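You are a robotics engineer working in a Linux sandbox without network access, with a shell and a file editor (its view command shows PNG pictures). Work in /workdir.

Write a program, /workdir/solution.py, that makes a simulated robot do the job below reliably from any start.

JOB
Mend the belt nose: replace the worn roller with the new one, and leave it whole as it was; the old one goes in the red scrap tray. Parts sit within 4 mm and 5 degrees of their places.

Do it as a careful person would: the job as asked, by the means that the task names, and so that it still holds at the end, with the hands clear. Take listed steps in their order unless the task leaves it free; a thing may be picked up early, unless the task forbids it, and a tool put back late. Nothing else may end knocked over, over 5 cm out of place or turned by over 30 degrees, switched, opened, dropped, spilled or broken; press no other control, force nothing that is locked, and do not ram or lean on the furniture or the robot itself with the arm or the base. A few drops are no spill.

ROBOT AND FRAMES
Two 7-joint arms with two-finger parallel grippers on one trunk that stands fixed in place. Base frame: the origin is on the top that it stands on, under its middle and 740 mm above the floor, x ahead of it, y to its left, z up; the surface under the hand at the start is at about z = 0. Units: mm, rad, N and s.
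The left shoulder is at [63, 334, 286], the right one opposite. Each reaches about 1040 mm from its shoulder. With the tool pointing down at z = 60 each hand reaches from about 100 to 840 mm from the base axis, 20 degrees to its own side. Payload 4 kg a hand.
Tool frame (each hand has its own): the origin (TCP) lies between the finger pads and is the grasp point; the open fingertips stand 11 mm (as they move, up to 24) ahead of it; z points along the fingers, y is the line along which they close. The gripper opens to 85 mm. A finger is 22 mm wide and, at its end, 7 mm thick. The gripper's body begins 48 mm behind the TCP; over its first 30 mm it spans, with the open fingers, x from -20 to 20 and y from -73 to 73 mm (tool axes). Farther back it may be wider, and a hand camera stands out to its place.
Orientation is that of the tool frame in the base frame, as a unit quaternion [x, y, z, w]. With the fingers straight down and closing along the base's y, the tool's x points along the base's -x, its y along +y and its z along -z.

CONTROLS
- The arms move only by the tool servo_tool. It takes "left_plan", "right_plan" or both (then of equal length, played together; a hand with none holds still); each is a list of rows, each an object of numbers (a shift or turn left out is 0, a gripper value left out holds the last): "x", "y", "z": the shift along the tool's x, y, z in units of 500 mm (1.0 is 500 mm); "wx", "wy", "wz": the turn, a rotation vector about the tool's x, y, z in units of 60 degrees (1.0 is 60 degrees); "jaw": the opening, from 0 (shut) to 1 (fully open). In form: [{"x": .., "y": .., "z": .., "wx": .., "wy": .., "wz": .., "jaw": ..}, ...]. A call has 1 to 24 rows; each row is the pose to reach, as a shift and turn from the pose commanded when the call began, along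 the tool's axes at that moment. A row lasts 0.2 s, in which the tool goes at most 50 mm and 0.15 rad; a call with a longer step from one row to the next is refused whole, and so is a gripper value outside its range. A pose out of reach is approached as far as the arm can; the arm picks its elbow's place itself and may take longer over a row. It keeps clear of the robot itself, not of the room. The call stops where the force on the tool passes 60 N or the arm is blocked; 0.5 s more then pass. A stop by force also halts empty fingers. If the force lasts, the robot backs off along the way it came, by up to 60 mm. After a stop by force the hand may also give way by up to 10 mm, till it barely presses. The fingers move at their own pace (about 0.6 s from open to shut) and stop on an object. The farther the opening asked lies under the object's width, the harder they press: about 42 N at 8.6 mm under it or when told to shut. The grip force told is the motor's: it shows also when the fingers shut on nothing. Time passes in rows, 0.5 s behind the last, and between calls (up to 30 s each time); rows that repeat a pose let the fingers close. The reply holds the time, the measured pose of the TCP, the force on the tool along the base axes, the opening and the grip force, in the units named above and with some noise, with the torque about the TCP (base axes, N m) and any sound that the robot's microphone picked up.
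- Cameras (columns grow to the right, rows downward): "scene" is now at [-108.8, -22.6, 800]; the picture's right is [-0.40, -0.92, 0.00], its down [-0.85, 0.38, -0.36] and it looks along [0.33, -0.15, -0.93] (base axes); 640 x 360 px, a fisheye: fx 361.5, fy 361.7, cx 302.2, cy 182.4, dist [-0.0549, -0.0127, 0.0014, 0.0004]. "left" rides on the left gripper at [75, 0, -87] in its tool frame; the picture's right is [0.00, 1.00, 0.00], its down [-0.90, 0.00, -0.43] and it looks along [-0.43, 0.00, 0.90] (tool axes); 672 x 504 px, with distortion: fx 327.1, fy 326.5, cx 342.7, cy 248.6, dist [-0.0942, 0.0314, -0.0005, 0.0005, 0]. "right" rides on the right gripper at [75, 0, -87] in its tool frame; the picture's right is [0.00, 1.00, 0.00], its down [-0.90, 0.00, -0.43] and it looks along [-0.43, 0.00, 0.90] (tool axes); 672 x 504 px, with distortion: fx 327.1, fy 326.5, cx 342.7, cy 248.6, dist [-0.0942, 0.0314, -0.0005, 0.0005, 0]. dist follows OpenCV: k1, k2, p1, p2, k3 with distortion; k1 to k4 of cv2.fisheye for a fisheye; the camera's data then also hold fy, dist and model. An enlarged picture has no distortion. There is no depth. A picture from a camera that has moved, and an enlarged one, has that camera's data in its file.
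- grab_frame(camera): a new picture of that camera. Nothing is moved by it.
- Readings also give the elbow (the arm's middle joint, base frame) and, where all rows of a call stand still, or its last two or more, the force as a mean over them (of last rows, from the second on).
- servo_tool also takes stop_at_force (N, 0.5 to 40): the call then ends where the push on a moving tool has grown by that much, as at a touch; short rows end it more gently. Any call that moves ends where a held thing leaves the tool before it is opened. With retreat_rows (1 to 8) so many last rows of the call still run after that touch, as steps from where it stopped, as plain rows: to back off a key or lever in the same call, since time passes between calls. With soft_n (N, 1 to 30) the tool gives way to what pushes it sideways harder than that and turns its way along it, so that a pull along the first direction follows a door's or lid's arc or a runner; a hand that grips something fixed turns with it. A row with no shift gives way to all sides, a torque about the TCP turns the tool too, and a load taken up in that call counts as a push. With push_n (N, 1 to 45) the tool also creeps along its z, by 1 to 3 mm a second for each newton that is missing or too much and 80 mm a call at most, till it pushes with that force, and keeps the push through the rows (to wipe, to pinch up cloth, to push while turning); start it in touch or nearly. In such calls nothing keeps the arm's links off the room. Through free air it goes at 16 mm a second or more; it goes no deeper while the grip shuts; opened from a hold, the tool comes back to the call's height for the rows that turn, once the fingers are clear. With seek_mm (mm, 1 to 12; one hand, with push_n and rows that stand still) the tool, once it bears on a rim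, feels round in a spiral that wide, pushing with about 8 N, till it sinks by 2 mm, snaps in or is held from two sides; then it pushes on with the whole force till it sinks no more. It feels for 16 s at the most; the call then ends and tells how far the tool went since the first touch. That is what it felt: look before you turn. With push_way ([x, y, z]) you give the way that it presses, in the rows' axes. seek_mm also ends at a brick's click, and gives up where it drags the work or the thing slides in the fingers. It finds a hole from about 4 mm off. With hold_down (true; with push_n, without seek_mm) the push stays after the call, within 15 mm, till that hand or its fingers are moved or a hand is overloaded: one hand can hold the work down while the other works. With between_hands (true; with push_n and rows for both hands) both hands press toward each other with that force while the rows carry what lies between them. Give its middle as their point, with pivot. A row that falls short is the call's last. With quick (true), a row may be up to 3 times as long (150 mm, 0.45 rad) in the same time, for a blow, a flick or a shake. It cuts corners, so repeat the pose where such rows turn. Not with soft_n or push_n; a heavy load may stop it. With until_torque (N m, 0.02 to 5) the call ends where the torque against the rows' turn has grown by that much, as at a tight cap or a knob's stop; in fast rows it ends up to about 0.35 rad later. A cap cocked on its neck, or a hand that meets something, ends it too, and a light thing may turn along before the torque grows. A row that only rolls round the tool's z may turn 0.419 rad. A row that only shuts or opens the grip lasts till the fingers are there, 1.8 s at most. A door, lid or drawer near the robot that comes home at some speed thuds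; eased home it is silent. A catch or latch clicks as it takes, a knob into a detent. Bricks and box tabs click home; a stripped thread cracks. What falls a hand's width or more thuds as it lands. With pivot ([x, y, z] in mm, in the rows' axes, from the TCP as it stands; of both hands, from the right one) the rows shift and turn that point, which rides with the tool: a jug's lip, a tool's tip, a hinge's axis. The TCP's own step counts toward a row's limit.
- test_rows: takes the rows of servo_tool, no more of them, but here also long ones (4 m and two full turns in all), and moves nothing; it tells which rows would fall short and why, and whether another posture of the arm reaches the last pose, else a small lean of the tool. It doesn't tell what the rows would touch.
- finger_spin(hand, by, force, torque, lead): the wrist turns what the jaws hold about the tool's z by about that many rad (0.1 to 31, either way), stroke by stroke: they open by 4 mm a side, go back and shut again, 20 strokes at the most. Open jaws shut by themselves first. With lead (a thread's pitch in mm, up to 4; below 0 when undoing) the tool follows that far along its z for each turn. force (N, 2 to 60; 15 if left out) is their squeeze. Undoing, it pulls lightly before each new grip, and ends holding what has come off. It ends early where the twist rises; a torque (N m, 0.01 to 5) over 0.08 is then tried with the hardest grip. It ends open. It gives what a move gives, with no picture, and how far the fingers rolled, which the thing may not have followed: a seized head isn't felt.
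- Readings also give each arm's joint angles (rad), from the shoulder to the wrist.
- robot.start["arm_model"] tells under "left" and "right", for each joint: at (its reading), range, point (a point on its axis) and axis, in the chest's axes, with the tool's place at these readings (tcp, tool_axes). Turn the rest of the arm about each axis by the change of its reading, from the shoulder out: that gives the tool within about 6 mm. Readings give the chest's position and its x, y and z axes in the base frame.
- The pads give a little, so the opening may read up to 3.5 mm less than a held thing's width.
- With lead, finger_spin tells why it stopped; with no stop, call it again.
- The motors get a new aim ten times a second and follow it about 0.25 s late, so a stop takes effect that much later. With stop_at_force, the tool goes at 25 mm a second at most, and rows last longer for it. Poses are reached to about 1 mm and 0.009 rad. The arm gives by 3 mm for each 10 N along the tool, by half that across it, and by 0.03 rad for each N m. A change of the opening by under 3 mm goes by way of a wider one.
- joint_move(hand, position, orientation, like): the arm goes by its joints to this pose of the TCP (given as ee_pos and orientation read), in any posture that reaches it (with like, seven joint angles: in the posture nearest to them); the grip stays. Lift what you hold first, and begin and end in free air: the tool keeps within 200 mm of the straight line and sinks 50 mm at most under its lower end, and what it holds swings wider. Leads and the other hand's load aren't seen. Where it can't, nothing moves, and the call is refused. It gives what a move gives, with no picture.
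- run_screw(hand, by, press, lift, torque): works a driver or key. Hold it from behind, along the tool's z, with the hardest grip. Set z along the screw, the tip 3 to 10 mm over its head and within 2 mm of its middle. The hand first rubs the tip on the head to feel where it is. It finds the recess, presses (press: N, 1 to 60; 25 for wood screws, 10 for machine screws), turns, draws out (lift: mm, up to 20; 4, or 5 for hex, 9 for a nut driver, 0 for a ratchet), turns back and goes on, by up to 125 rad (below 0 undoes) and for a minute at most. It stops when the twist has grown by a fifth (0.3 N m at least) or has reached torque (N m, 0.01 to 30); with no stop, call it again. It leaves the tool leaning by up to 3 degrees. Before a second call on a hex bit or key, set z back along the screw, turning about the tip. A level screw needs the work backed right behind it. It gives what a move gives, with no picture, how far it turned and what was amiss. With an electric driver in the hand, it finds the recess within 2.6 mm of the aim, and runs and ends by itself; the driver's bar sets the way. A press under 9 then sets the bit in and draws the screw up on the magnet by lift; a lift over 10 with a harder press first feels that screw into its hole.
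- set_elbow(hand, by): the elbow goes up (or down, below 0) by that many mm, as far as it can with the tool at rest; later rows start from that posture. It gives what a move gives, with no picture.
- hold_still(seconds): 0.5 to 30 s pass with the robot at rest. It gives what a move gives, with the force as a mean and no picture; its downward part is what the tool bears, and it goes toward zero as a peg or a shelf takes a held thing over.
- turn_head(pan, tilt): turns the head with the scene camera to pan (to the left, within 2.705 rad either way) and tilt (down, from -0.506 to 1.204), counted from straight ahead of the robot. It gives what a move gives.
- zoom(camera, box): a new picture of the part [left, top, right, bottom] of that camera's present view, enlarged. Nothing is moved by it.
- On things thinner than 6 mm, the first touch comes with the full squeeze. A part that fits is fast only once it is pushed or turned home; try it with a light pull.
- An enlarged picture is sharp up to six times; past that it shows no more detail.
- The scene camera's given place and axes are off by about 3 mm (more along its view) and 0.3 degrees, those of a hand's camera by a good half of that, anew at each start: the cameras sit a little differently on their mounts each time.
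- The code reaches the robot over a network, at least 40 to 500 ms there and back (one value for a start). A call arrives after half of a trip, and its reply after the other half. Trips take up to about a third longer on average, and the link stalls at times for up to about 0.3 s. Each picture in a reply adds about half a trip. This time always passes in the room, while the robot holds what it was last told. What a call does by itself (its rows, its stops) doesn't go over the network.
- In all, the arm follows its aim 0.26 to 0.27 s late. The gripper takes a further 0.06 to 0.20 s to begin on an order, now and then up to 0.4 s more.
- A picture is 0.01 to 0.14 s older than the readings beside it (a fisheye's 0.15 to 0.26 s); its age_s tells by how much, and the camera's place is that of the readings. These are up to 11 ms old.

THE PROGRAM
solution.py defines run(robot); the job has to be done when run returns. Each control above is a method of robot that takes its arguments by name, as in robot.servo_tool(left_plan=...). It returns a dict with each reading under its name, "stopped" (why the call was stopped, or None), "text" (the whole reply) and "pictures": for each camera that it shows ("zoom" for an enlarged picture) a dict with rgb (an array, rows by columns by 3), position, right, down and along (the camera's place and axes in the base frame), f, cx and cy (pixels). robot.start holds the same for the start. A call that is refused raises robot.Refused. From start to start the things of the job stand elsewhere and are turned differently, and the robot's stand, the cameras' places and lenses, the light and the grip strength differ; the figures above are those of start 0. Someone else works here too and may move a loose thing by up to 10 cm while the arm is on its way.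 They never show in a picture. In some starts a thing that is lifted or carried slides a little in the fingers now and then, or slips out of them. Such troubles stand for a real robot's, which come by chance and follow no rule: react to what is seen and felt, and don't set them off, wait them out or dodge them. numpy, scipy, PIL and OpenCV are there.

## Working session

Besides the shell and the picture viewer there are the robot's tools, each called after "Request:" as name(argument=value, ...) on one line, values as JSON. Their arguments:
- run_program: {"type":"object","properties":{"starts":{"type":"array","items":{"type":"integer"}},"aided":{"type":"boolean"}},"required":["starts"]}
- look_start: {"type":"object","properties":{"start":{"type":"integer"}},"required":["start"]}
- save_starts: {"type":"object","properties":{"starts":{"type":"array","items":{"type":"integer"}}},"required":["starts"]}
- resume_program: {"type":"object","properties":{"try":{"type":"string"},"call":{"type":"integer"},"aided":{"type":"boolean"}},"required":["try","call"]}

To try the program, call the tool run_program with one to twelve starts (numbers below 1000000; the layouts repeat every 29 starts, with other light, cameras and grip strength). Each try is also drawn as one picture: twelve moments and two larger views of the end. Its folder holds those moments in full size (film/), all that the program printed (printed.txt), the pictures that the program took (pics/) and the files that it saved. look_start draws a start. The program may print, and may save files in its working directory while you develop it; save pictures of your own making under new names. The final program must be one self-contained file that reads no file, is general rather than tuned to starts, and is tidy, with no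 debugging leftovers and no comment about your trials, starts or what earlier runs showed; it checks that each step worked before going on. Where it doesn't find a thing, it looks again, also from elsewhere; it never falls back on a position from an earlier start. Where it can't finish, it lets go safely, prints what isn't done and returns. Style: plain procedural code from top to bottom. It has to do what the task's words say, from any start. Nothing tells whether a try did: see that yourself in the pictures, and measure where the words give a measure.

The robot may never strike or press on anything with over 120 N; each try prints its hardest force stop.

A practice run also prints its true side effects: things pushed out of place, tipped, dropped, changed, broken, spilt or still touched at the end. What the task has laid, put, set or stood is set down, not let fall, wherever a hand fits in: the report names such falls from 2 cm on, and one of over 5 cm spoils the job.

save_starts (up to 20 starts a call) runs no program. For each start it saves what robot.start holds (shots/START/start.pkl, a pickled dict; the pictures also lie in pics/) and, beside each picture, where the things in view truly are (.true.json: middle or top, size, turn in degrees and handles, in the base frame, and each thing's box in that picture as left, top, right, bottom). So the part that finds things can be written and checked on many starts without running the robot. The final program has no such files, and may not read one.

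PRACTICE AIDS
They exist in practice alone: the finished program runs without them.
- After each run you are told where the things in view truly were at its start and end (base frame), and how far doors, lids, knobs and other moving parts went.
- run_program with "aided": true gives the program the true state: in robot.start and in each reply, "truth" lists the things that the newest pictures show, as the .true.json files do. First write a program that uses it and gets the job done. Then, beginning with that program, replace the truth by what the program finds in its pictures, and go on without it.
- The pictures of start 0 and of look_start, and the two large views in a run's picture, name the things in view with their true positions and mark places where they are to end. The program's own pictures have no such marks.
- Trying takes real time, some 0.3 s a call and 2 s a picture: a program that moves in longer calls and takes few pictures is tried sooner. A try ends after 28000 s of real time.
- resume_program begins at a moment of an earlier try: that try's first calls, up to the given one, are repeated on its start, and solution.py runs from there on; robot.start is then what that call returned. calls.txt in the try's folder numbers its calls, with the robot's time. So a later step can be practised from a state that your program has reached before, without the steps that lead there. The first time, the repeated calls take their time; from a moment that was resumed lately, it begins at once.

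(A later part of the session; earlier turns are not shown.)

View /tmp/m1.png

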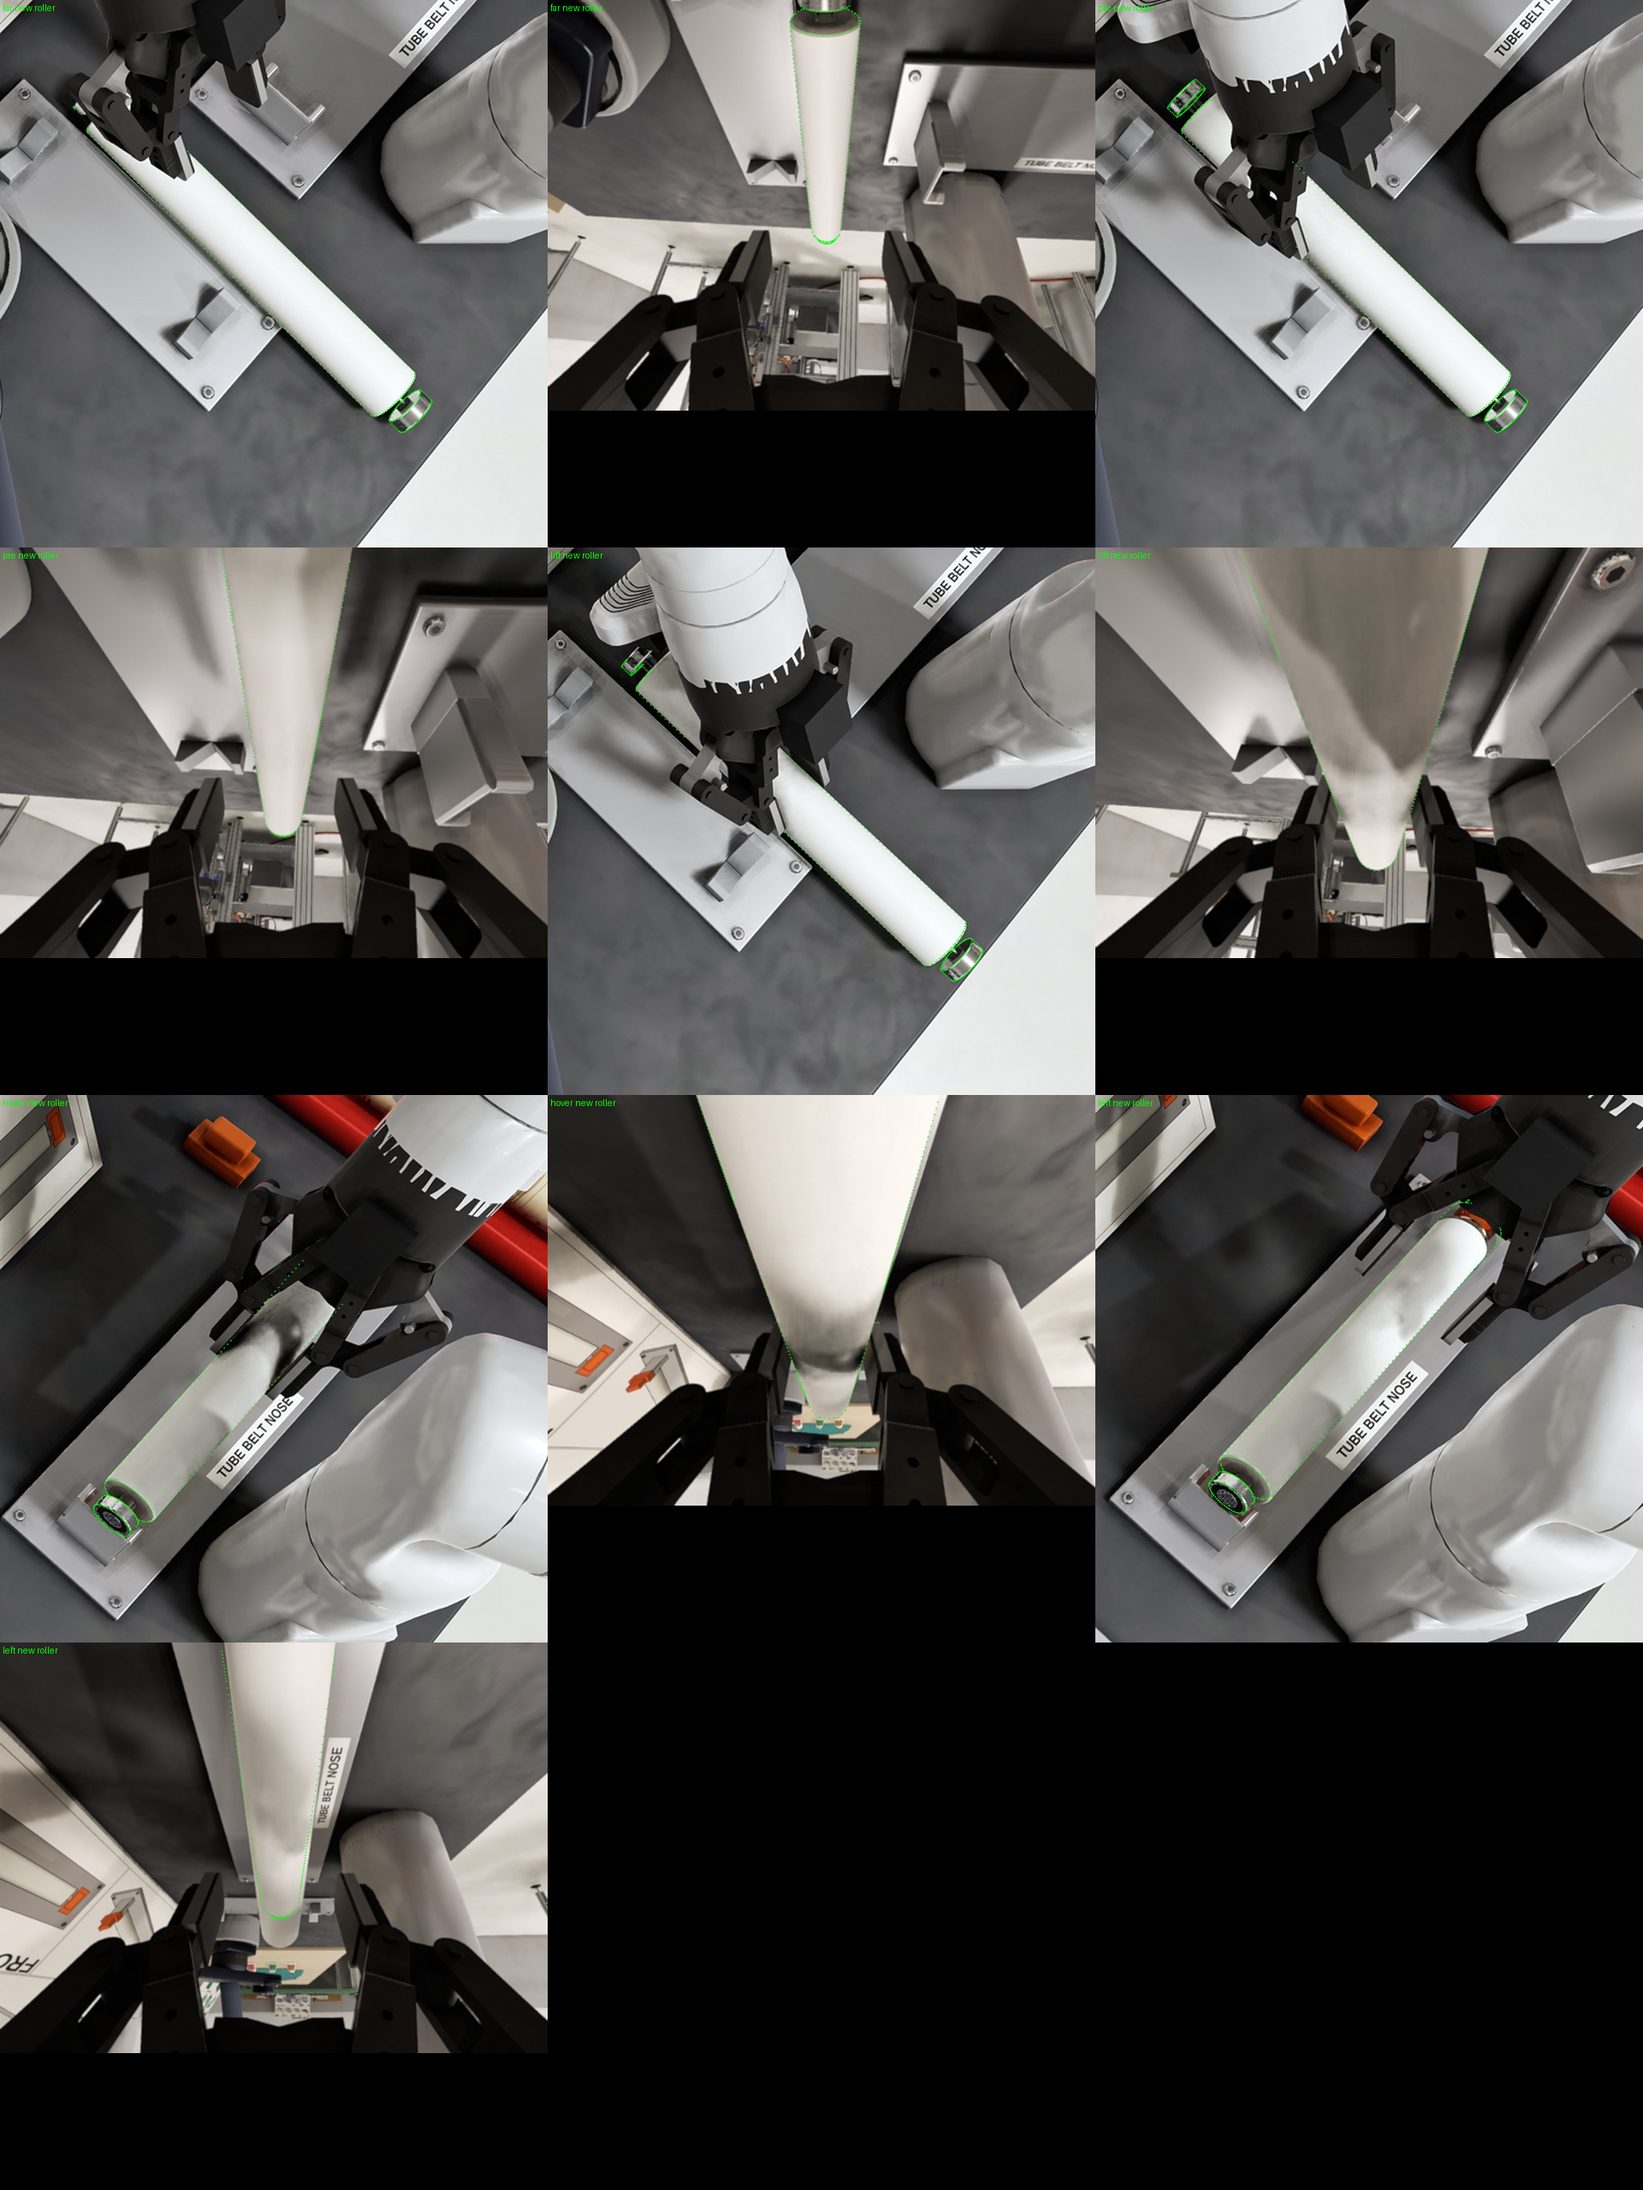

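```bash
cd /workdir && ls && wc -l dev/*.py && cat build.sh && cat dev/a_head.py dev/dbg.py
```

```text
__pycache__
build.sh
dev
lg.sh
mont.py
pics
runs
shots
show.sh
solution.py
start0
   87 dev/a_head.py
  188 dev/b_plan.py
   76 dev/c_move.py
  295 dev/d_see.py
   37 dev/dbg.py
   18 dev/e1.py
   30 dev/e2.py
   63 dev/e3.py
   12 dev/e4.py
   71 dev/e_grip.py
   28 dev/kin.py
   61 dev/lib0.py
   33 dev/off.py
   21 dev/pic.py
  100 dev/t_job.py
   32 dev/tfit.py
   17 dev/tsurvey.py
 1169 total
#!/bin/bash
cd /workdir; cat dev/a_head.py dev/dbg.py dev/b_plan.py dev/c_move.py dev/d_see.py dev/e_grip.py dev/${1:-f_job.py} > solution.py; python3 -m py_compile solution.py
"""Mend the belt nose: clips off, worn roller into the scrap tray, new roller in, clips on.

The arm that stands next to the nose does all the work, leaning its hand where the
work lies too close to its shoulder. Poses are 4x4 matrices in the base frame, in mm.
"""
from itertools import product
from types import SimpleNamespace

import cv2
import numpy as np
from scipy.ndimage import gaussian_filter1d, maximum_filter1d
from scipy.optimize import differential_evolution, least_squares
from scipy.spatial import ConvexHull
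from scipy.spatial.transform import Rotation

# Parts. A roller's frame has x along its axis; a clip's frame lies in the middle of its
# mouth, with x along its long side; the nose's frame lies on the table, x along the roller.
RADIUS, BODY, TIP, BEARING = 18.0, 118.0, 134.0, 13.0
AXLE_Z, CRADLE_Z = 40.0, 30.0
POST_X, POST_TOP, CLIP_Z = 132.25, 62.0, 54.0
CAP, TAB = (24.5, 10.5, 0.0, 14.0), (15.0, 7.0, 14.0, 34.0)   # half x, half y, foot, top
CRADLE = (109.0, 35.0)
TRAY, TRAY_FLOOR, TRAY_RIM = (165.0, 50.0), 4.0, 30.0
LEAFLET = (210.0, 96.0, 265.0)                                # half width, half depth, ridge

UP = np.array([0.0, 0.0, 1.0])
FINGERS_DOWN = np.diag([1.0, -1.0, -1.0, 1.0])
HALF_TURN = np.diag([-1.0, -1.0, 1.0, 1.0])
ROLLERS = WORN, NEW = "worn roller", "new roller"
CLIPS = "far clip", "near clip"
CLIP_OPENING, ROLLER_OPENING = 36.0, 54.0

job = SimpleNamespace()   # the robot, its newest readings and what is known of the things


class GiveUp(Exception):
    """The job can't be taken any further."""


# ---------------------------------------------------------------- poses

def shift(x=0.0, y=0.0, z=0.0):
    pose = np.eye(4)
    pose[:3, 3] = x, y, z
    return pose


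def turn(x=0.0, y=0.0, z=0.0):
    pose = np.eye(4)
    pose[:3, :3] = Rotation.from_rotvec([x, y, z]).as_matrix()
    return pose


def placed(x, y, z, yaw):
    return shift(x, y, z) @ turn(z=yaw)


def yaw_of(pose):
    return np.arctan2(pose[1, 0], pose[0, 0])


def wrap(angle, period=2 * np.pi):
    return (angle + period / 2) % period - period / 2


def apply(pose, points):
    return np.asarray(points, float) @ pose[:3, :3].T + pose[:3, 3]


def gap(a, b):
    """Distance and angle between two poses."""
    return (np.linalg.norm(a[:3, 3] - b[:3, 3]),
            Rotation.from_matrix(a[:3, :3].T @ b[:3, :3]).magnitude())


POSTS = {name: placed(x, 0, CLIP_Z, np.pi / 2) for name, x in zip(CLIPS, (POST_X, -POST_X))}


def straight(a, b, step=40.0, swing=0.12):
    """Poses from a (left out) to b on a straight line."""
    distance, angle = gap(a, b)
    count = max(1, int(np.ceil(max(distance / step, angle / swing))))
    spin = Rotation.from_matrix(a[:3, :3].T @ b[:3, :3]).as_rotvec()
    return [shift(*(b[:3, 3] - a[:3, 3]) * k) @ a @ turn(*spin * k)
            for k in np.arange(1, count + 1) / count]


import pickle
np.set_printoptions(precision=1, suppress=True, linewidth=170)
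DBG = SimpleNamespace(n=0, last={}, keep=True)
def dbg(*a):
    with open('log.txt', 'a') as f: print("  #", *a, file=f)
def changes():
    out = []
    for t in job.reading.get('truth', []):
        if 'centre' not in t: continue
        c = np.array(t['centre']); loc = apply(np.linalg.inv(tool()), c) if hasattr(job, 'hand') else c
        if np.linalg.norm(loc) < 60 and job.reading[job.hand + '_grip_force'] > 5: out.append(f"[{t['name'][:4]} in hand {loc} tilt {t['tilt']}]")
        elif not any(n == t['name'] and np.linalg.norm(c - p) < 2.5 for n, p in DBG.last.get('seen', [])):
            out.append(f"[{t['name'][:4]} {c} {t['yaw']} {t['tilt']}]"); DBG.last.setdefault('seen', []).append((t['name'], c))
    return ' '.join(out)
def log(goal, options):
    r, h = job.reading, job.hand
    d, a = gap(tool(), goal)
    with open('log.txt', 'a') as f:
        print(f"t={r['time']}", np.array(r[h + '_ee_pos']), f"e={d:.1f}/{a:.3f}", 'F', np.array(r[h + '_force']), 'w', r[h + '_gripper_width'], r[h + '_grip_force'],
          options or '', [l for l in r['text'].split('\n') if l.startswith('heard')] or '', r['stopped'] or '', changes(), file=f)
def keep(tag, views, **more):
    DBG.n += 1
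    small = lambda v: dict(camera=v.camera, lens={**v.lens, 'rgb': cv2.imencode('.png', v.lens['rgb'])[1]}, robot=v.robot, cast=job.cast[v.camera])
    pickle.dump(dict(tag=tag, views=[small(v) for v in views if v], truth=DBG.truth, tool=tool() if hasattr(job, 'hand') else None, time=job.reading['time'],
                     mounts=dict(job.mounts), **more), open(f'look{DBG.n:02d}_{tag.replace(" ", "_")}.pkl', 'wb'))
    dbg('keep', DBG.n, tag, changes())
DBG.truth = []
def track(reply):
    for t in reply.get('truth', []):
        if 'centre' not in t: continue
        same = [o for o in DBG.truth if o['name'] == t['name']]
        if len(same) >= (2 if t['name'] == 'keeper clip' else 1):
            DBG.truth.remove(min(same, key=lambda o: np.linalg.norm(np.array(o['centre']) - t['centre'])))
        elif same and np.linalg.norm(np.array(same[0]['centre']) - t['centre']) < 5: DBG.truth.remove(same[0])
        DBG.truth.append(t)
```

```bash
cd /workdir && cat dev/b_plan.py dev/c_move.py
```

```text
# ---------------------------------------------------------------- reach and clearance

def read_build():
    """The arms' shoulders and link lengths, and where the hand cameras ride."""
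    start = job.robot.start
    chest, axes = np.array(start["chest position"]), np.array(start["chest axes"])
    job.shoulders, job.roll_signs = {}, {}
    for hand, model in start["arm_model"].items():
        joints = chest + np.array([*model["point"], model["tcp"]]) @ axes
        job.shoulders[hand] = np.append(joints[0, :2], joints[1, 2])
        job.links = np.linalg.norm(np.diff(joints[1::2], axis=0), axis=1)
        job.roll_signs[hand] = np.sign(np.dot(model["axis"][6], model["tool_axes"][2]))


def choose_arm():
    """Take the arm whose shoulder is nearest to the nose; the other one stays as it is."""
    job.hand, idle = sorted(job.shoulders, key=lambda hand: np.linalg.norm(job.shoulders[hand] - job.nose[:3, 3]))
    job.shoulder = job.shoulders[job.hand]
    job.idle_joints = np.array([job.shoulders[idle] * [1, 1, 0], job.shoulders[idle], job.reading[idle + "_elbow"],
                                apply(tool(idle), [0, 0, -job.links[2]]), tool(idle)[:3, 3]])


def posture(poses):
    """Wrist, elbow, wrist distance and the three wrist angles, with the elbow on top."""
    upper, fore, hand = job.links
    wrist = poses[:, :3, 3] - hand * poses[:, :3, 2]
    line = wrist - job.shoulder
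    span = np.linalg.norm(line, axis=1)
    out = line * [1, 1, 0] / np.linalg.norm(line[:, :2], axis=1)[:, None]
    rise = np.arcsin(line[:, 2] / span) + np.arccos(
        np.clip((upper ** 2 + span ** 2 - fore ** 2) / (2 * upper * span), -1, 1))
    elbow = job.shoulder + upper * (np.cos(rise)[:, None] * out + np.sin(rise)[:, None] * UP)
    along = (wrist - elbow) / np.linalg.norm(wrist - elbow, axis=1)[:, None]
    across = np.cross(out, UP)
    seen = np.stack([np.cross(across, along), across, along], axis=1) @ poses[:, :3, :3]
    angles = (np.arctan2(-seen[:, 1, 2], -seen[:, 0, 2]), np.arccos(np.clip(seen[:, 2, 2], -1, 1)),
              np.arctan2(-seen[:, 2, 1], seen[:, 2, 0]))
    return wrist, elbow, span, angles


def fingertip(opening):
    """How far the fingertips stand ahead of the TCP."""
    return 24.2 - 57 + np.sqrt(57 ** 2 - (opening / 2 - 5) ** 2)


def hand_balls(opening):
    """The hand as balls (x, y, z, radius) in the tool frame."""
    pad, tip = opening / 2, fingertip(opening)
    pairs = [(8, pad + 4, tip - 3, 3.5), (-8, pad + 4, tip - 3, 3.5), (0, pad + 7, tip - 22, 11),
             (0, pad + 19, tip - 50, 15), (0, 50, -68, 22), (88, 14, -88, 10), (62, 14, -100, 12),
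             (90, 12, -108, 14), (62, 28, -158, 26)]
    middle = [(0, 0, -72, 24), (0, 0, -115, 42), (0, 0, -170, 46), (0, 0, -235, 46),
              (0, 0, -305, 52), (-52, 0, -105, 28)]
    return np.array(pairs + [(x, -y, z, r) for x, y, z, r in pairs] + middle, float)


def carried(pose, balls):
    return np.column_stack([apply(pose, balls[:, :3]), balls[:, 3]])


def part_balls(name):
    """A roller or a clip as balls in its own frame."""
    return np.array([(x, 0, 0, RADIUS) for x in np.linspace(10 - TIP, TIP - 10, 11)] if name in ROLLERS
                    else [(x, 0, 10, 10) for x in (-15, 0, 15)], float)


def robot_balls():
    """Both arms and hands, as they stand now, as balls in the base frame."""
    balls = []
    for hand, shoulder in job.shoulders.items():
        joints = np.array([shoulder * [1, 1, 0], shoulder, job.reading[hand + "_elbow"],
                           apply(tool(hand), [0, 0, -job.links[2]])])
        balls += [[*point, 48] for a, b in zip(joints, joints[1:]) for point in np.linspace(a, b, 12)]
        balls += list(carried(tool(hand), hand_balls(job.reading[hand + "_gripper_width"])))
    return np.array(balls)


def rod(a, b, radius):
    """A solid is a box (pose, half sizes) rounded off by a radius."""
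    a, b = np.asarray(a, float), np.asarray(b, float)
    spin = Rotation.align_vectors([b - a], [UP])[0].as_rotvec()
    return shift(*(a + b) / 2) @ turn(*spin), (0, 0, np.linalg.norm(b - a) / 2), radius


def solids(without=()):
    """What the arm must keep clear of, each thing grown by the room it should be given."""
    trunk = [rod((0, 0, 0), (0, 0, 35), 56), (shift(-18, 0, 95), (92, 30, 13), 8),
             rod((-8, 0, 100), (-160, 0, 750), 32)]
    known = {"robot": trunk + [rod(a, b, 75) for a, b in zip(job.idle_joints, job.idle_joints[1:])],
             "nose": [(job.nose, (158, 46, 6), 0)]
             + [(job.nose @ shift(x, 0, 31), (8, 21, 31), 3) for x in (-POST_X, POST_X)],
             "tray": [(job.tray, (*TRAY, TRAY_FLOOR), 0)]
             + [(job.tray @ shift(0, s * (TRAY[1] - 2)), (TRAY[0], 2, TRAY_RIM), 2) for s in (-1, 1)]
             + [(job.tray @ shift(s * (TRAY[0] - 2)), (2, TRAY[1], TRAY_RIM), 2) for s in (-1, 1)]}
    if job.leaflet is not None:
        width, depth, height = LEAFLET
        known["leaflet"] = [
            (job.leaflet @ shift(0, s * depth / 2, height / 2) @ turn(x=s * np.arctan2(depth, height)),
             (width, 0, np.hypot(depth, height) / 2), 20) for s in (-1, 1)]
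    known["cradle"] = [(job.cradle, (*CRADLE, 6), 0)] + [(job.cradle @ shift(x), (7, 22, 23), 2) for x in (-75, 75)]
    for name, pose in job.places.items():
        known[name] = [(pose, (TIP - 14, 0, 0), RADIUS) if name in ROLLERS
                       else (pose @ shift(z=TAB[3] / 2), (CAP[0], CAP[1], TAB[3] / 2), 4)]
    return [solid for name, group in known.items() if name not in without for solid in group]


def distance_to(solid, points):
    pose, half, radius = solid
    outside = np.abs((points - pose[:3, 3]) @ pose[:3, :3]) - half
    return (np.linalg.norm(np.maximum(outside, 0), axis=-1)
            + np.minimum(outside.max(axis=-1), 0) - radius)


def strain(poses, balls, without=()):
    """For each pose: 0 if it is easy and clear, about 1 if tight, large if it can't be taken."""
    def over(value, scale):
        return (np.maximum(value, 0) / scale) ** 2

    poses = np.asarray(poses)
    wrist, elbow, span, (swivel, bend, roll) = posture(poses)
    cost = (over(264 - span, 9) + over(span - 700, 12) + over(0.32 - bend, 0.15) + over(bend - 1.8, 0.1)
            + over(np.abs(swivel) - 1.0, 0.5) + over(np.abs(roll) - 2.4, 0.2))
    points = np.einsum("nij,mj->nmi", poses[:, :3, :3], balls[:, :3]) + poses[:, None, :3, 3]
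    radii = balls[:, 3]
    cost += over(2 - (points[..., 2] - radii).min(axis=1), 1)
    column = rod(job.shoulder * [1, 1, 0], job.shoulder + 20 * UP, 54)
    cost += over(3 - (distance_to(column, points) - radii).min(axis=1), 4)
    forearm = np.stack([wrist + (elbow - wrist) * k for k in (0.25, 0.5, 0.75, 1.0)], axis=1)
    points, radii = np.concatenate([points, forearm], axis=1), np.append(radii, [50] * 4)
    for solid in solids(without):
        cost += over(3 - (distance_to(solid, points) - radii).min(axis=1), 3)
    return cost


def to_polar(pose, roll):
    """A pose as bearing, distance and height from the arm's foot, lean and wrist roll."""
    x, y = pose[:2, 3] - job.shoulder[:2]
    bearing = np.arctan2(y, x)
    local = turn(z=-bearing) @ pose
    axis = np.cross(-UP, local[:3, 2])
    lean = axis / max(np.linalg.norm(axis), 1e-9) * np.arccos(np.clip(-local[2, 2], -1, 1))
    twist = yaw_of(FINGERS_DOWN @ turn(*-lean) @ local)
    return np.array([bearing, np.hypot(x, y), pose[2, 3], lean[0], lean[1], roll + wrap(twist - roll)])


def from_polar(bearing, distance, height, lean_x, lean_y, twist):
    return (placed(*job.shoulder[:2], 0, bearing) @ shift(distance, 0, height)
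            @ turn(lean_x, lean_y) @ FINGERS_DOWN @ turn(z=twist))


def swing_round(a, b, bulge, step, swing):
    """Poses from a to b (both polar) round the arm's foot, never through the wrist's stop."""
    change = np.abs(b - a)
    length = np.linalg.norm([change[0] * (max(a[1], b[1]) + abs(bulge)), change[1] + 3 * abs(bulge), change[2]])
    angle = np.linalg.norm([b[0] - a[0] - b[5] + a[5], change[3], change[4]])
    count = max(1, int(np.ceil(max(length / step, angle / swing))))
    return [from_polar(*a + (b - a) * k + [0, bulge * np.sin(np.pi * k), 0, 0, 0, 0])
            for k in np.arange(1, count + 1) / count]


def route(goal, balls, without=(), step=35.0, swing=0.11):
    """The lowest clear way from the present pose to a goal: up, round and down."""
    here = tool()
    roll = job.roll_signs[job.hand] * job.reading[job.hand + "_joint angles"][6]
    goal_roll = posture(goal[None])[3][2][0]
    low = min(here[2, 3], goal[2, 3])
    asides = [(0, 0), (35, 0), (-35, 0), (0, 35), (0, -35)]
    best = None
    for rise, aside, bulge in product((0, 25, 50, 80, 120, 180, 260), asides, (0, -50, 50)):
        effort = rise / 100 + (0.2 if any(aside) else 0) + (0.2 if bulge else 0)
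        if best and effort >= best[0]:
            continue
        leave = shift(*aside, max(0, low + rise - here[2, 3])) @ here
        arrive = shift(z=max(0, low + rise - goal[2, 3])) @ goal
        way = (straight(here, leave, step, swing)
               + swing_round(to_polar(leave, roll), to_polar(arrive, goal_roll), bulge, step, swing)
               + straight(arrive, goal, step, swing))
        dense = [p for a, b in zip([here] + way, way) for p in straight(a, b, 15, 0.1)]
        costs = strain([here] + dense, balls, without)
        cost = effort + max(0, costs.max() - max(costs[0], costs[-1])) + min(costs.mean(), 10)
        if best is None or cost < best[0]:
            best = cost, way
    dbg("route", round(best[0], 2), len(best[1]))
    if best[0] > 25:
        raise GiveUp("there is no clear way for the hand")
    return best[1]


# ---------------------------------------------------------------- moving

def note(reply):
    job.reading = {**job.reading, **reply}
    track(reply)
    job.sounds += [line for line in reply["text"].splitlines() if line.startswith("heard")]
    return reply


def heard(sound):
    return any(sound in line for line in job.sounds)


def tool(hand=None):
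    hand = hand or job.hand
    pose = shift(*job.reading[hand + "_ee_pos"])
    pose[:3, :3] = Rotation.from_quat(job.reading[hand + "_orientation"]).as_matrix()
    return pose


def opening():
    return job.reading[job.hand + "_gripper_width"]


def play(way, jaw=None, rest=2, **options):
    """Run through the poses and come to rest. Returns why the robot stopped early, or None."""
    origin, way = tool(), list(way) + [way[-1]] * rest
    for first in range(0, len(way), 24):
        rows = []
        for pose in way[first:first + 24]:
            local = np.linalg.inv(origin) @ pose
            spin = Rotation.from_matrix(local[:3, :3]).as_rotvec()
            values = np.append(local[:3, 3] / 500, spin / np.radians(60)).tolist()
            rows.append(dict(zip(("x", "y", "z", "wx", "wy", "wz"), values)))
            if jaw is not None:
                rows[-1]["jaw"] = jaw / 85
        stopped = note(job.robot.servo_tool(**{job.hand + "_plan": rows}, **options))["stopped"]
        log(way[first:first + 24][-1], options)
        if stopped:
            note(job.robot.hold_still(seconds=0.5))
            return stopped
        origin = pose
    return None


def move(goal, step=20.0, **options):
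    return play(straight(tool(), goal, step, step / 200), **options)


def feel_to(goal, force, step=4.0, **options):
    """Creep to a pose. True if something was touched on the way."""
    return move(goal, step, stop_at_force=force, **options) is not None


def settle(goal):
    """Take out what error is left at a pose."""
    for _ in range(3):
        distance, angle = gap(tool(), goal)
        if distance < 0.7 and angle < 0.005:
            break
        move(goal)


def set_jaw(width):
    note(job.robot.servo_tool(**{job.hand + "_plan": [{"jaw": width / 85}]}))
    log(tool(), {"jaw": width})


def travel(goal, jaw=None, load=None, without=()):
    """Go to a pose by a clear way. Returns why the robot stopped early, or None."""
    balls = hand_balls(opening() if jaw is None else max(jaw, opening()))
    if load is not None:
        return play(route(goal, np.vstack([balls, load]), without, 22, 0.08))
    return play(route(goal, balls, without), jaw)
```

```bash
cd /workdir && cat dev/d_see.py
```

```text
# ---------------------------------------------------------------- pictures

def ramp(values, low, high):
    return np.clip((values - low) / (high - low), 0, 1)


def develop(camera, picture):
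    """A picture with its camera's pose, freed of its colour cast and split into layers."""
    rgb = picture["rgb"].astype(np.float32) + 1
    if "dist" in picture:
        lit = rgb[(rgb.min(axis=2) > 30) & (rgb.max(axis=2) < 250)]
        tints = lit / lit.mean(axis=1, keepdims=True)
        job.cast[camera] = np.median(tints[np.ptp(tints, axis=1) < 0.25], axis=0)
    red, green, blue = cv2.split(rgb / job.cast[camera])
    light = (red + green + blue) / 3 + 10
    hue, vivid = (green - blue) / np.maximum(red - blue, 1), (red - blue) / (red + 20)
    table = np.median(light[(light < np.percentile(light, 85) / 2 + 20) & (np.abs(vivid) < 0.2)])
    layers = {"light": light / 100,
              "bare": ramp(light / table, 1.75, 1.35) * ramp(np.abs(vivid), 0.3, 0.2),
              "warm": (red - green) / 50,
              "red": ramp(vivid, 0.3, 0.5) * ramp(hue, 0.2, 0.12),
              "orange": ramp(vivid, 0.25, 0.55) * ramp(hue, 0.12, 0.2) * ramp(hue, 0.62, 0.5),
              "tan": ramp(vivid, 0.1, 0.2) * ramp(hue, 0.5, 0.6)}
    pose = shift(*picture["position"])
    pose[:3, :3] = np.column_stack([picture[axis] for axis in ("right", "down", "along")])
    return SimpleNamespace(camera=camera, pose=pose, lens=picture, layers=layers, robot=robot_balls())


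def eye(view):
    """The camera's pose, set right by what is known of how it sits on its mount."""
    return view.pose @ job.mounts[view.camera]


def pixels(view, points):
    """Where points, given in the camera's frame, fall in its picture."""
    lens = view.lens
    flat = points[..., :2] / np.maximum(points[..., 2:], 1)
    radius = np.linalg.norm(flat, axis=-1, keepdims=True) + 1e-9
    if lens.get("model") == "fisheye":
        angle = np.arctan(radius)
        flat = flat * angle / radius * np.polyval([*lens["dist"][::-1], 1], angle ** 2)
    elif "dist" in lens:
        k1, k2, p1, p2, k3 = lens["dist"]
        square = np.minimum(radius, 1.5) ** 2
        flat = flat * (np.polyval([k3, k2, k1, 1], square) + 2 * flat @ [[p2], [p1]]) + square * [p2, p1]
    return flat * [lens["f"], lens.get("fy", lens["f"])] + [lens["cx"], lens["cy"]]


def project(view, points):
    return pixels(view, apply(np.linalg.inv(eye(view)), points))


def look(camera):
    """A new picture of a camera's whole view."""
    job.views[camera] = develop(camera, note(job.robot.grab_frame(camera=camera))["pictures"][camera])
    return job.views[camera]


def close_up(camera, points):
    """An enlarged picture of the place of these points, or None if the camera doesn't face it."""
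    view = SimpleNamespace(**vars(job.views[camera]))
    if camera != "scene":
        view.pose = tool(camera) @ job.seats[camera]
    spots, size = project(view, points), np.array(view.layers["light"].shape[::-1])
    half = max(np.ptp(spots, axis=0).max() / 2 * 1.3 + 8, 54)
    middle = (spots.min(axis=0) + spots.max(axis=0)) / 2
    low, high = np.maximum(middle - half, 0), np.minimum(middle + half, size)
    if (high - low < half).any():
        return None
    box = [int(side) for side in (*low, *high)]
    return develop(camera, note(job.robot.zoom(camera=camera, box=box))["pictures"]["zoom"])


def sample(view, layer, places):
    return cv2.remap(view.layers[layer], places.astype(np.float32), None, cv2.INTER_LINEAR,
                     borderMode=cv2.BORDER_REPLICATE)


def paint_over(view, layer, value, points):
    """Blot out a known thing, given by its corners."""
    cv2.fillConvexPoly(view.layers[layer], cv2.convexHull(np.int32(project(view, points).round())), value)


def scan(view, score, centre=(200, 0), reach=700, period=np.pi):
    """The pose on the table that scores best, and its score.

    The score is made from patch(layer, z, x0, x1, y0, y1): a layer's mean over a level
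    rectangle in the frame of the thing sought.
    """
    def patch(layer, z, x0, x1, y0, y1):
        if (layer, z) not in level:
            level[layer, z] = sample(view, layer, project(view, grid + z * UP))
        if (layer, z) not in turned:
            turned[layer, z] = cv2.warpAffine(level[layer, z], spin, grid.shape[:2], borderMode=cv2.BORDER_REPLICATE)
        means = cv2.blur(turned[layer, z], [2 * int(side / cell / 2) + 1 for side in (x1 - x0, y1 - y0)])
        return np.roll(means, (-round((y0 + y1) / cell / 2), -round((x0 + x1) / cell / 2)), (0, 1))

    cell = 4.0
    middle = int((reach + 170) / cell)
    steps = cell * np.arange(-middle, middle + 1)
    offsets = np.stack([*np.meshgrid(steps, steps), np.zeros((len(steps),) * 2)], axis=-1)
    grid, beyond = offsets + [*centre, 0], np.linalg.norm(offsets, axis=-1) > reach
    level, best = {}, (None, -np.inf)
    for yaw in np.arange(0, period, np.radians(4)):
        turned, spin = {}, cv2.getRotationMatrix2D((middle, middle), np.degrees(yaw), 1)
        scores = np.where(beyond, -np.inf, score(patch))
        peak = np.unravel_index(np.argmax(scores), scores.shape)
        if scores[peak] > best[1]:
            best = placed(*centre, 0, yaw) @ shift(*offsets[peak]), scores[peak]
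    return best


# ---------------------------------------------------------------- what things look like from above

def contrast(pairs):
    """How much lighter the first of each pair is, on the whole and at the least."""
    steps = np.array([(inside - outside) / (inside + outside) for inside, outside in pairs])
    return steps.mean(axis=0) + steps.min(axis=0)


def like_nose(patch):
    clips = [patch("orange", 72, x - 9, x + 9, -18, 18) for x in (-POST_X, POST_X)]
    return clips[0] * clips[1] * patch("tan", AXLE_Z, -90, 90, -12, 12)


def like_tray(patch):
    (x, y), z = TRAY, TRAY_RIM
    return 2 * patch("red", z, -x, x, -y, y) - patch("red", z, -x - 12, x + 12, -y - 12, y + 12) \
        - patch("bare", z, -x, x, -y, y)


def like_new_roller(patch):
    z = (RADIUS + CRADLE_Z) / 2
    thirds = {x: patch("light", z, x - 39, x + 39, -12, 12) for x in (-78, 0, 78)}
    pairs = [(inside, patch("light", z, x - 39, x + 39, y, y)) for x, inside in thirds.items() for y in (-24, 24)]
    pairs += [(patch("light", z, x - 6, x + 6, -12, 12), patch("light", z, 1.2 * x - 9, 1.2 * x + 9, -15, 15))
              for x in (-108, 108)]
    return contrast(pairs) - patch("tan", z, -BODY, BODY, -12, 12)


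def like_cradle(patch):
    (x, y), z = CRADLE, 6
    rims = [patch("bare", z, -x, x, s * (y + 6), s * (y + 6)) + patch("bare", z, s * (x + 6), s * (x + 6), -y, y)
            - patch("bare", z, -x, x, s * (y - 6), s * (y - 6)) - patch("bare", z, s * (x - 6), s * (x - 6), -y, y)
            for s in (-1, 1)]
    return sum(rims) / 4 - patch("bare", z, -x, x, -y, y) / 2


def like_leaflet(patch):
    width, depth, height = LEAFLET
    foot = depth * (1 - 20 / height)
    pairs = [(patch("light", 20, x - 70, x + 70, foot, foot), patch("light", 0, x - 70, x + 70, depth + 4, depth + 20))
             for x in (-140, 0, 140)]
    pairs += [(patch("light", 20, x - 9, x + 9, foot, foot), patch("light", 20, 1.12 * x - 9, 1.12 * x + 9, foot, foot))
              for x in (12 - width, width - 12)]
    printed = patch("orange", 80, -width, width, depth * 0.7 - 30, depth * 0.7 + 30)
    return contrast(pairs) * ramp(printed, 0, 0.01)


# ---------------------------------------------------------------- fitting outlines

def block(x, y, foot, top, rounding=0.0):
    corners = np.array(list(product((rounding - x, x - rounding), (rounding - y, y - rounding),
                                    (foot + rounding, top - rounding))))
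    ways = np.array([way for way in product((-1, 0, 1), repeat=3) if any(way)])
    return (corners[:, None] + rounding * ways / np.linalg.norm(ways, axis=1)[:, None]).reshape(-1, 3)


def ring(x, radius):
    angles = np.radians(np.arange(0, 360, 7.5))
    return np.column_stack([np.full(len(angles), x), radius * np.cos(angles), radius * np.sin(angles)])


def shape_of(layer, parts, creases=()):
    """A shape is made of convex parts and of loops along which its surface bends sharply."""
    return SimpleNamespace(layer=layer, parts=parts, creases=list(creases), corners=np.vstack(parts),
                           faces=[np.unique(ConvexHull(part).equations.round(4), axis=0) for part in parts])


CLIP_SHAPE = shape_of("warm", [block(*CAP), block(*TAB[:2], CAP[3] - 4, TAB[3], 2.6)])
TRAY_SHAPE = shape_of("red", [block(*TRAY, 0, TRAY_RIM)])
ROLLER_SHAPE = shape_of(
    "light",
    [np.vstack([ring(x * (BODY - 1.5), RADIUS) for x in np.linspace(-1, 1, 9)]
               + [ring(x * BODY, RADIUS - 1.5) for x in (-1, 1)])]
    + [np.vstack([ring(x * TIP, BEARING), ring(x * (TIP - 8), BEARING)]) for x in (-1, 1)],
    [ring(x * at, radius) for x in (-1, 1)
     for at, radius in ((BODY - 0.6, RADIUS - 0.6), (TIP - 8, BEARING), (TIP, BEARING))])


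def outline(view, shape, pose):
    """Points on a shape's edges in a picture, with their pixels and outward directions.

    The pose is in the camera's frame. What the shape itself or the robot hides is left out.
    """
    def flat(points):
        seen = apply(pose, points)
        return np.float32(seen[:, :2] / seen[:, 2:] * view.lens["f"])

    loops = [part[apply(pose, part)[:, 2] > 25] for part in shape.parts + shape.creases]
    points, ahead = np.zeros((2, 0, 3))
    for loop in (loop[cv2.convexHull(flat(loop), returnPoints=False)[:, 0]] for loop in loops if len(loop) > 3):
        loop = np.vstack([loop, loop[:1]])
        run = np.append(0, np.cumsum(np.linalg.norm(np.diff(flat(loop), axis=0), axis=1)))
        marks = np.arange(0, run[-1] - 1, min(6, run[-1] / 50))
        points, ahead = (np.vstack([old, np.column_stack([np.interp(marks + lead, run, axis) for axis in loop.T])])
                         for old, lead in ((points, 0), (ahead, 1)))
    rays = apply(pose, points)
    spots = pixels(view, rays)
    outward = (pixels(view, apply(pose, ahead)) - spots) @ [[0, -1], [1, 0]]
    shown = (spots > 6).all(axis=1) & (spots < np.array(view.layers["light"].shape[::-1]) - 6).all(axis=1)
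    for faces in shape.faces:
        rate = (np.linalg.inv(pose)[:3, 3] - points) @ faces[:, :3].T + 1e-9
        crossing = -(points @ faces[:, :3].T + faces[:, 3] + 0.4) / rate
        shown &= np.where(rate < 0, crossing, 0).max(axis=1, initial=0) > np.where(rate > 0, crossing, 1).min(axis=1)
    balls = carried(np.linalg.inv(eye(view)), view.robot)
    nearest = np.clip(rays @ balls[:, :3].T / (rays ** 2).sum(axis=1)[:, None], 0, 1)[..., None] * rays[:, None]
    shown &= (np.linalg.norm(nearest - balls[:, :3], axis=-1) > balls[:, 3]).all(axis=1)
    return points[shown], spots[shown], (outward / np.linalg.norm(outward, axis=1)[:, None])[shown]


def edges_across(view, layer, spots, outward, offsets):
    """For each outline point, how well an edge stands out (0 to 1) at each offset in pixels."""
    values = sample(view, layer, spots[:, None] + outward[:, None] * offsets[:, None])
    drop = -gaussian_filter1d(values, 2, axis=1, order=1) * 2
    if layer == "light":
        drop, faint = np.maximum(drop, -drop), 0.02
    else:
        drop, faint = np.maximum(drop, 0), 0.05
    return drop / (faint + maximum_filter1d(drop, 13, axis=1))


def moved(values):
    """A pose from three shifts (mm) and three turns (degrees)."""
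    return shift(*values[:3]) @ turn(*np.radians(values[3:]))


def measure(views, shape, guess, spread):
    """The pose that lays a shape's outline best on the edges in the pictures.

    It is sought within three spreads (shifts and turns in the shape's frame) of the guess. With it
    comes, for each of the six, the share of the outline that bears it out.
    """
    loose = np.diag(spread)[np.flatnonzero(spread)]
    best, offsets = np.zeros(len(loose)), np.arange(-120, 120.1, 0.5)
    for reach in (3.0, 1.0, 0.3):
        edges, slopes = np.zeros((0, len(offsets))), np.zeros((0, 6))
        for view in filter(None, views):
            pose = np.linalg.inv(eye(view)) @ guess @ moved(best @ loose)
            points, spots, outward = outline(view, shape, pose)
            if len(points):
                edges = np.vstack([edges, edges_across(view, shape.layer, spots, outward, offsets)])
                slopes = np.vstack([slopes, np.column_stack(
                    [((pixels(view, apply(pose @ moved(nudge), points)) - spots) * outward).sum(axis=1) * 100
                     for nudge in np.eye(6) / 100])])
        if len(edges) < 12:
            return guess, np.zeros(6)

        def met(table, steps):
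            places = np.clip((slopes @ loose.T @ steps - offsets[0]) * 2, 0, len(offsets) - 1.001)
            whole, rows = places.astype(int), np.arange(len(table))[:, None]
            return table[rows, whole] + (places - whole) * (table[rows, whole + 1] - table[rows, whole])

        def misfit(steps):
            return ((best[:, None] + steps) ** 2).sum(axis=0) - met(table, steps).sum(axis=0)

        table = edges + gaussian_filter1d(edges, 0.4 * reach * np.linalg.norm(slopes @ loose.T, axis=1).mean(), axis=1)
        step = differential_evolution(misfit, [(-reach, reach)] * len(loose), popsize=25, maxiter=60, tol=1e-3, seed=0,
                                      polish=False, x0=0 * best, vectorized=True, updating="deferred").x
        for axis in np.eye(len(loose)):
            trials = (step * (1 - axis))[:, None] + np.outer(axis, np.append(np.linspace(-reach, reach, 121), step @ axis))
            step = trials[:, np.argmin(misfit(trials))]
        best = best + step
    found = met(maximum_filter1d(edges, 7, axis=1), step[:, None]) > 0.55
    return guess @ moved(best @ loose), (found * np.abs(slopes)).sum(axis=0) / (np.abs(slopes).sum(axis=0) + 5)


def calibrate():
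    """Place the nose, and the cameras on their mounts, so that all sightings of the seated clips agree."""
    def unpack(values):
        return (first @ moved([*values[:2] * 10, 0, 0, 0, values[2] * 3]),
                {"scene": moved(values[3:9] * [3, 3, 5, 0.3, 0.3, 0.3]),
                 job.hand: moved(values[9:] * [1.7, 1.7, 2.8, 0.17, 0.17, 0.17])})

    def misfit(values):
        nose, mounts = unpack(values)
        return np.concatenate([values] + [
            (pixels(view, apply(np.linalg.inv(view.pose @ mounts[view.camera]) @ nose @ POSTS[name], corners))
             - spots).ravel() / 3 for view, name, spots in job.sightings])

    first, corners = job.nose, CLIP_SHAPE.corners[::9]
    job.nose, mounts = unpack(least_squares(misfit, np.zeros(15), loss="soft_l1").x)
    job.mounts.update(mounts)
```

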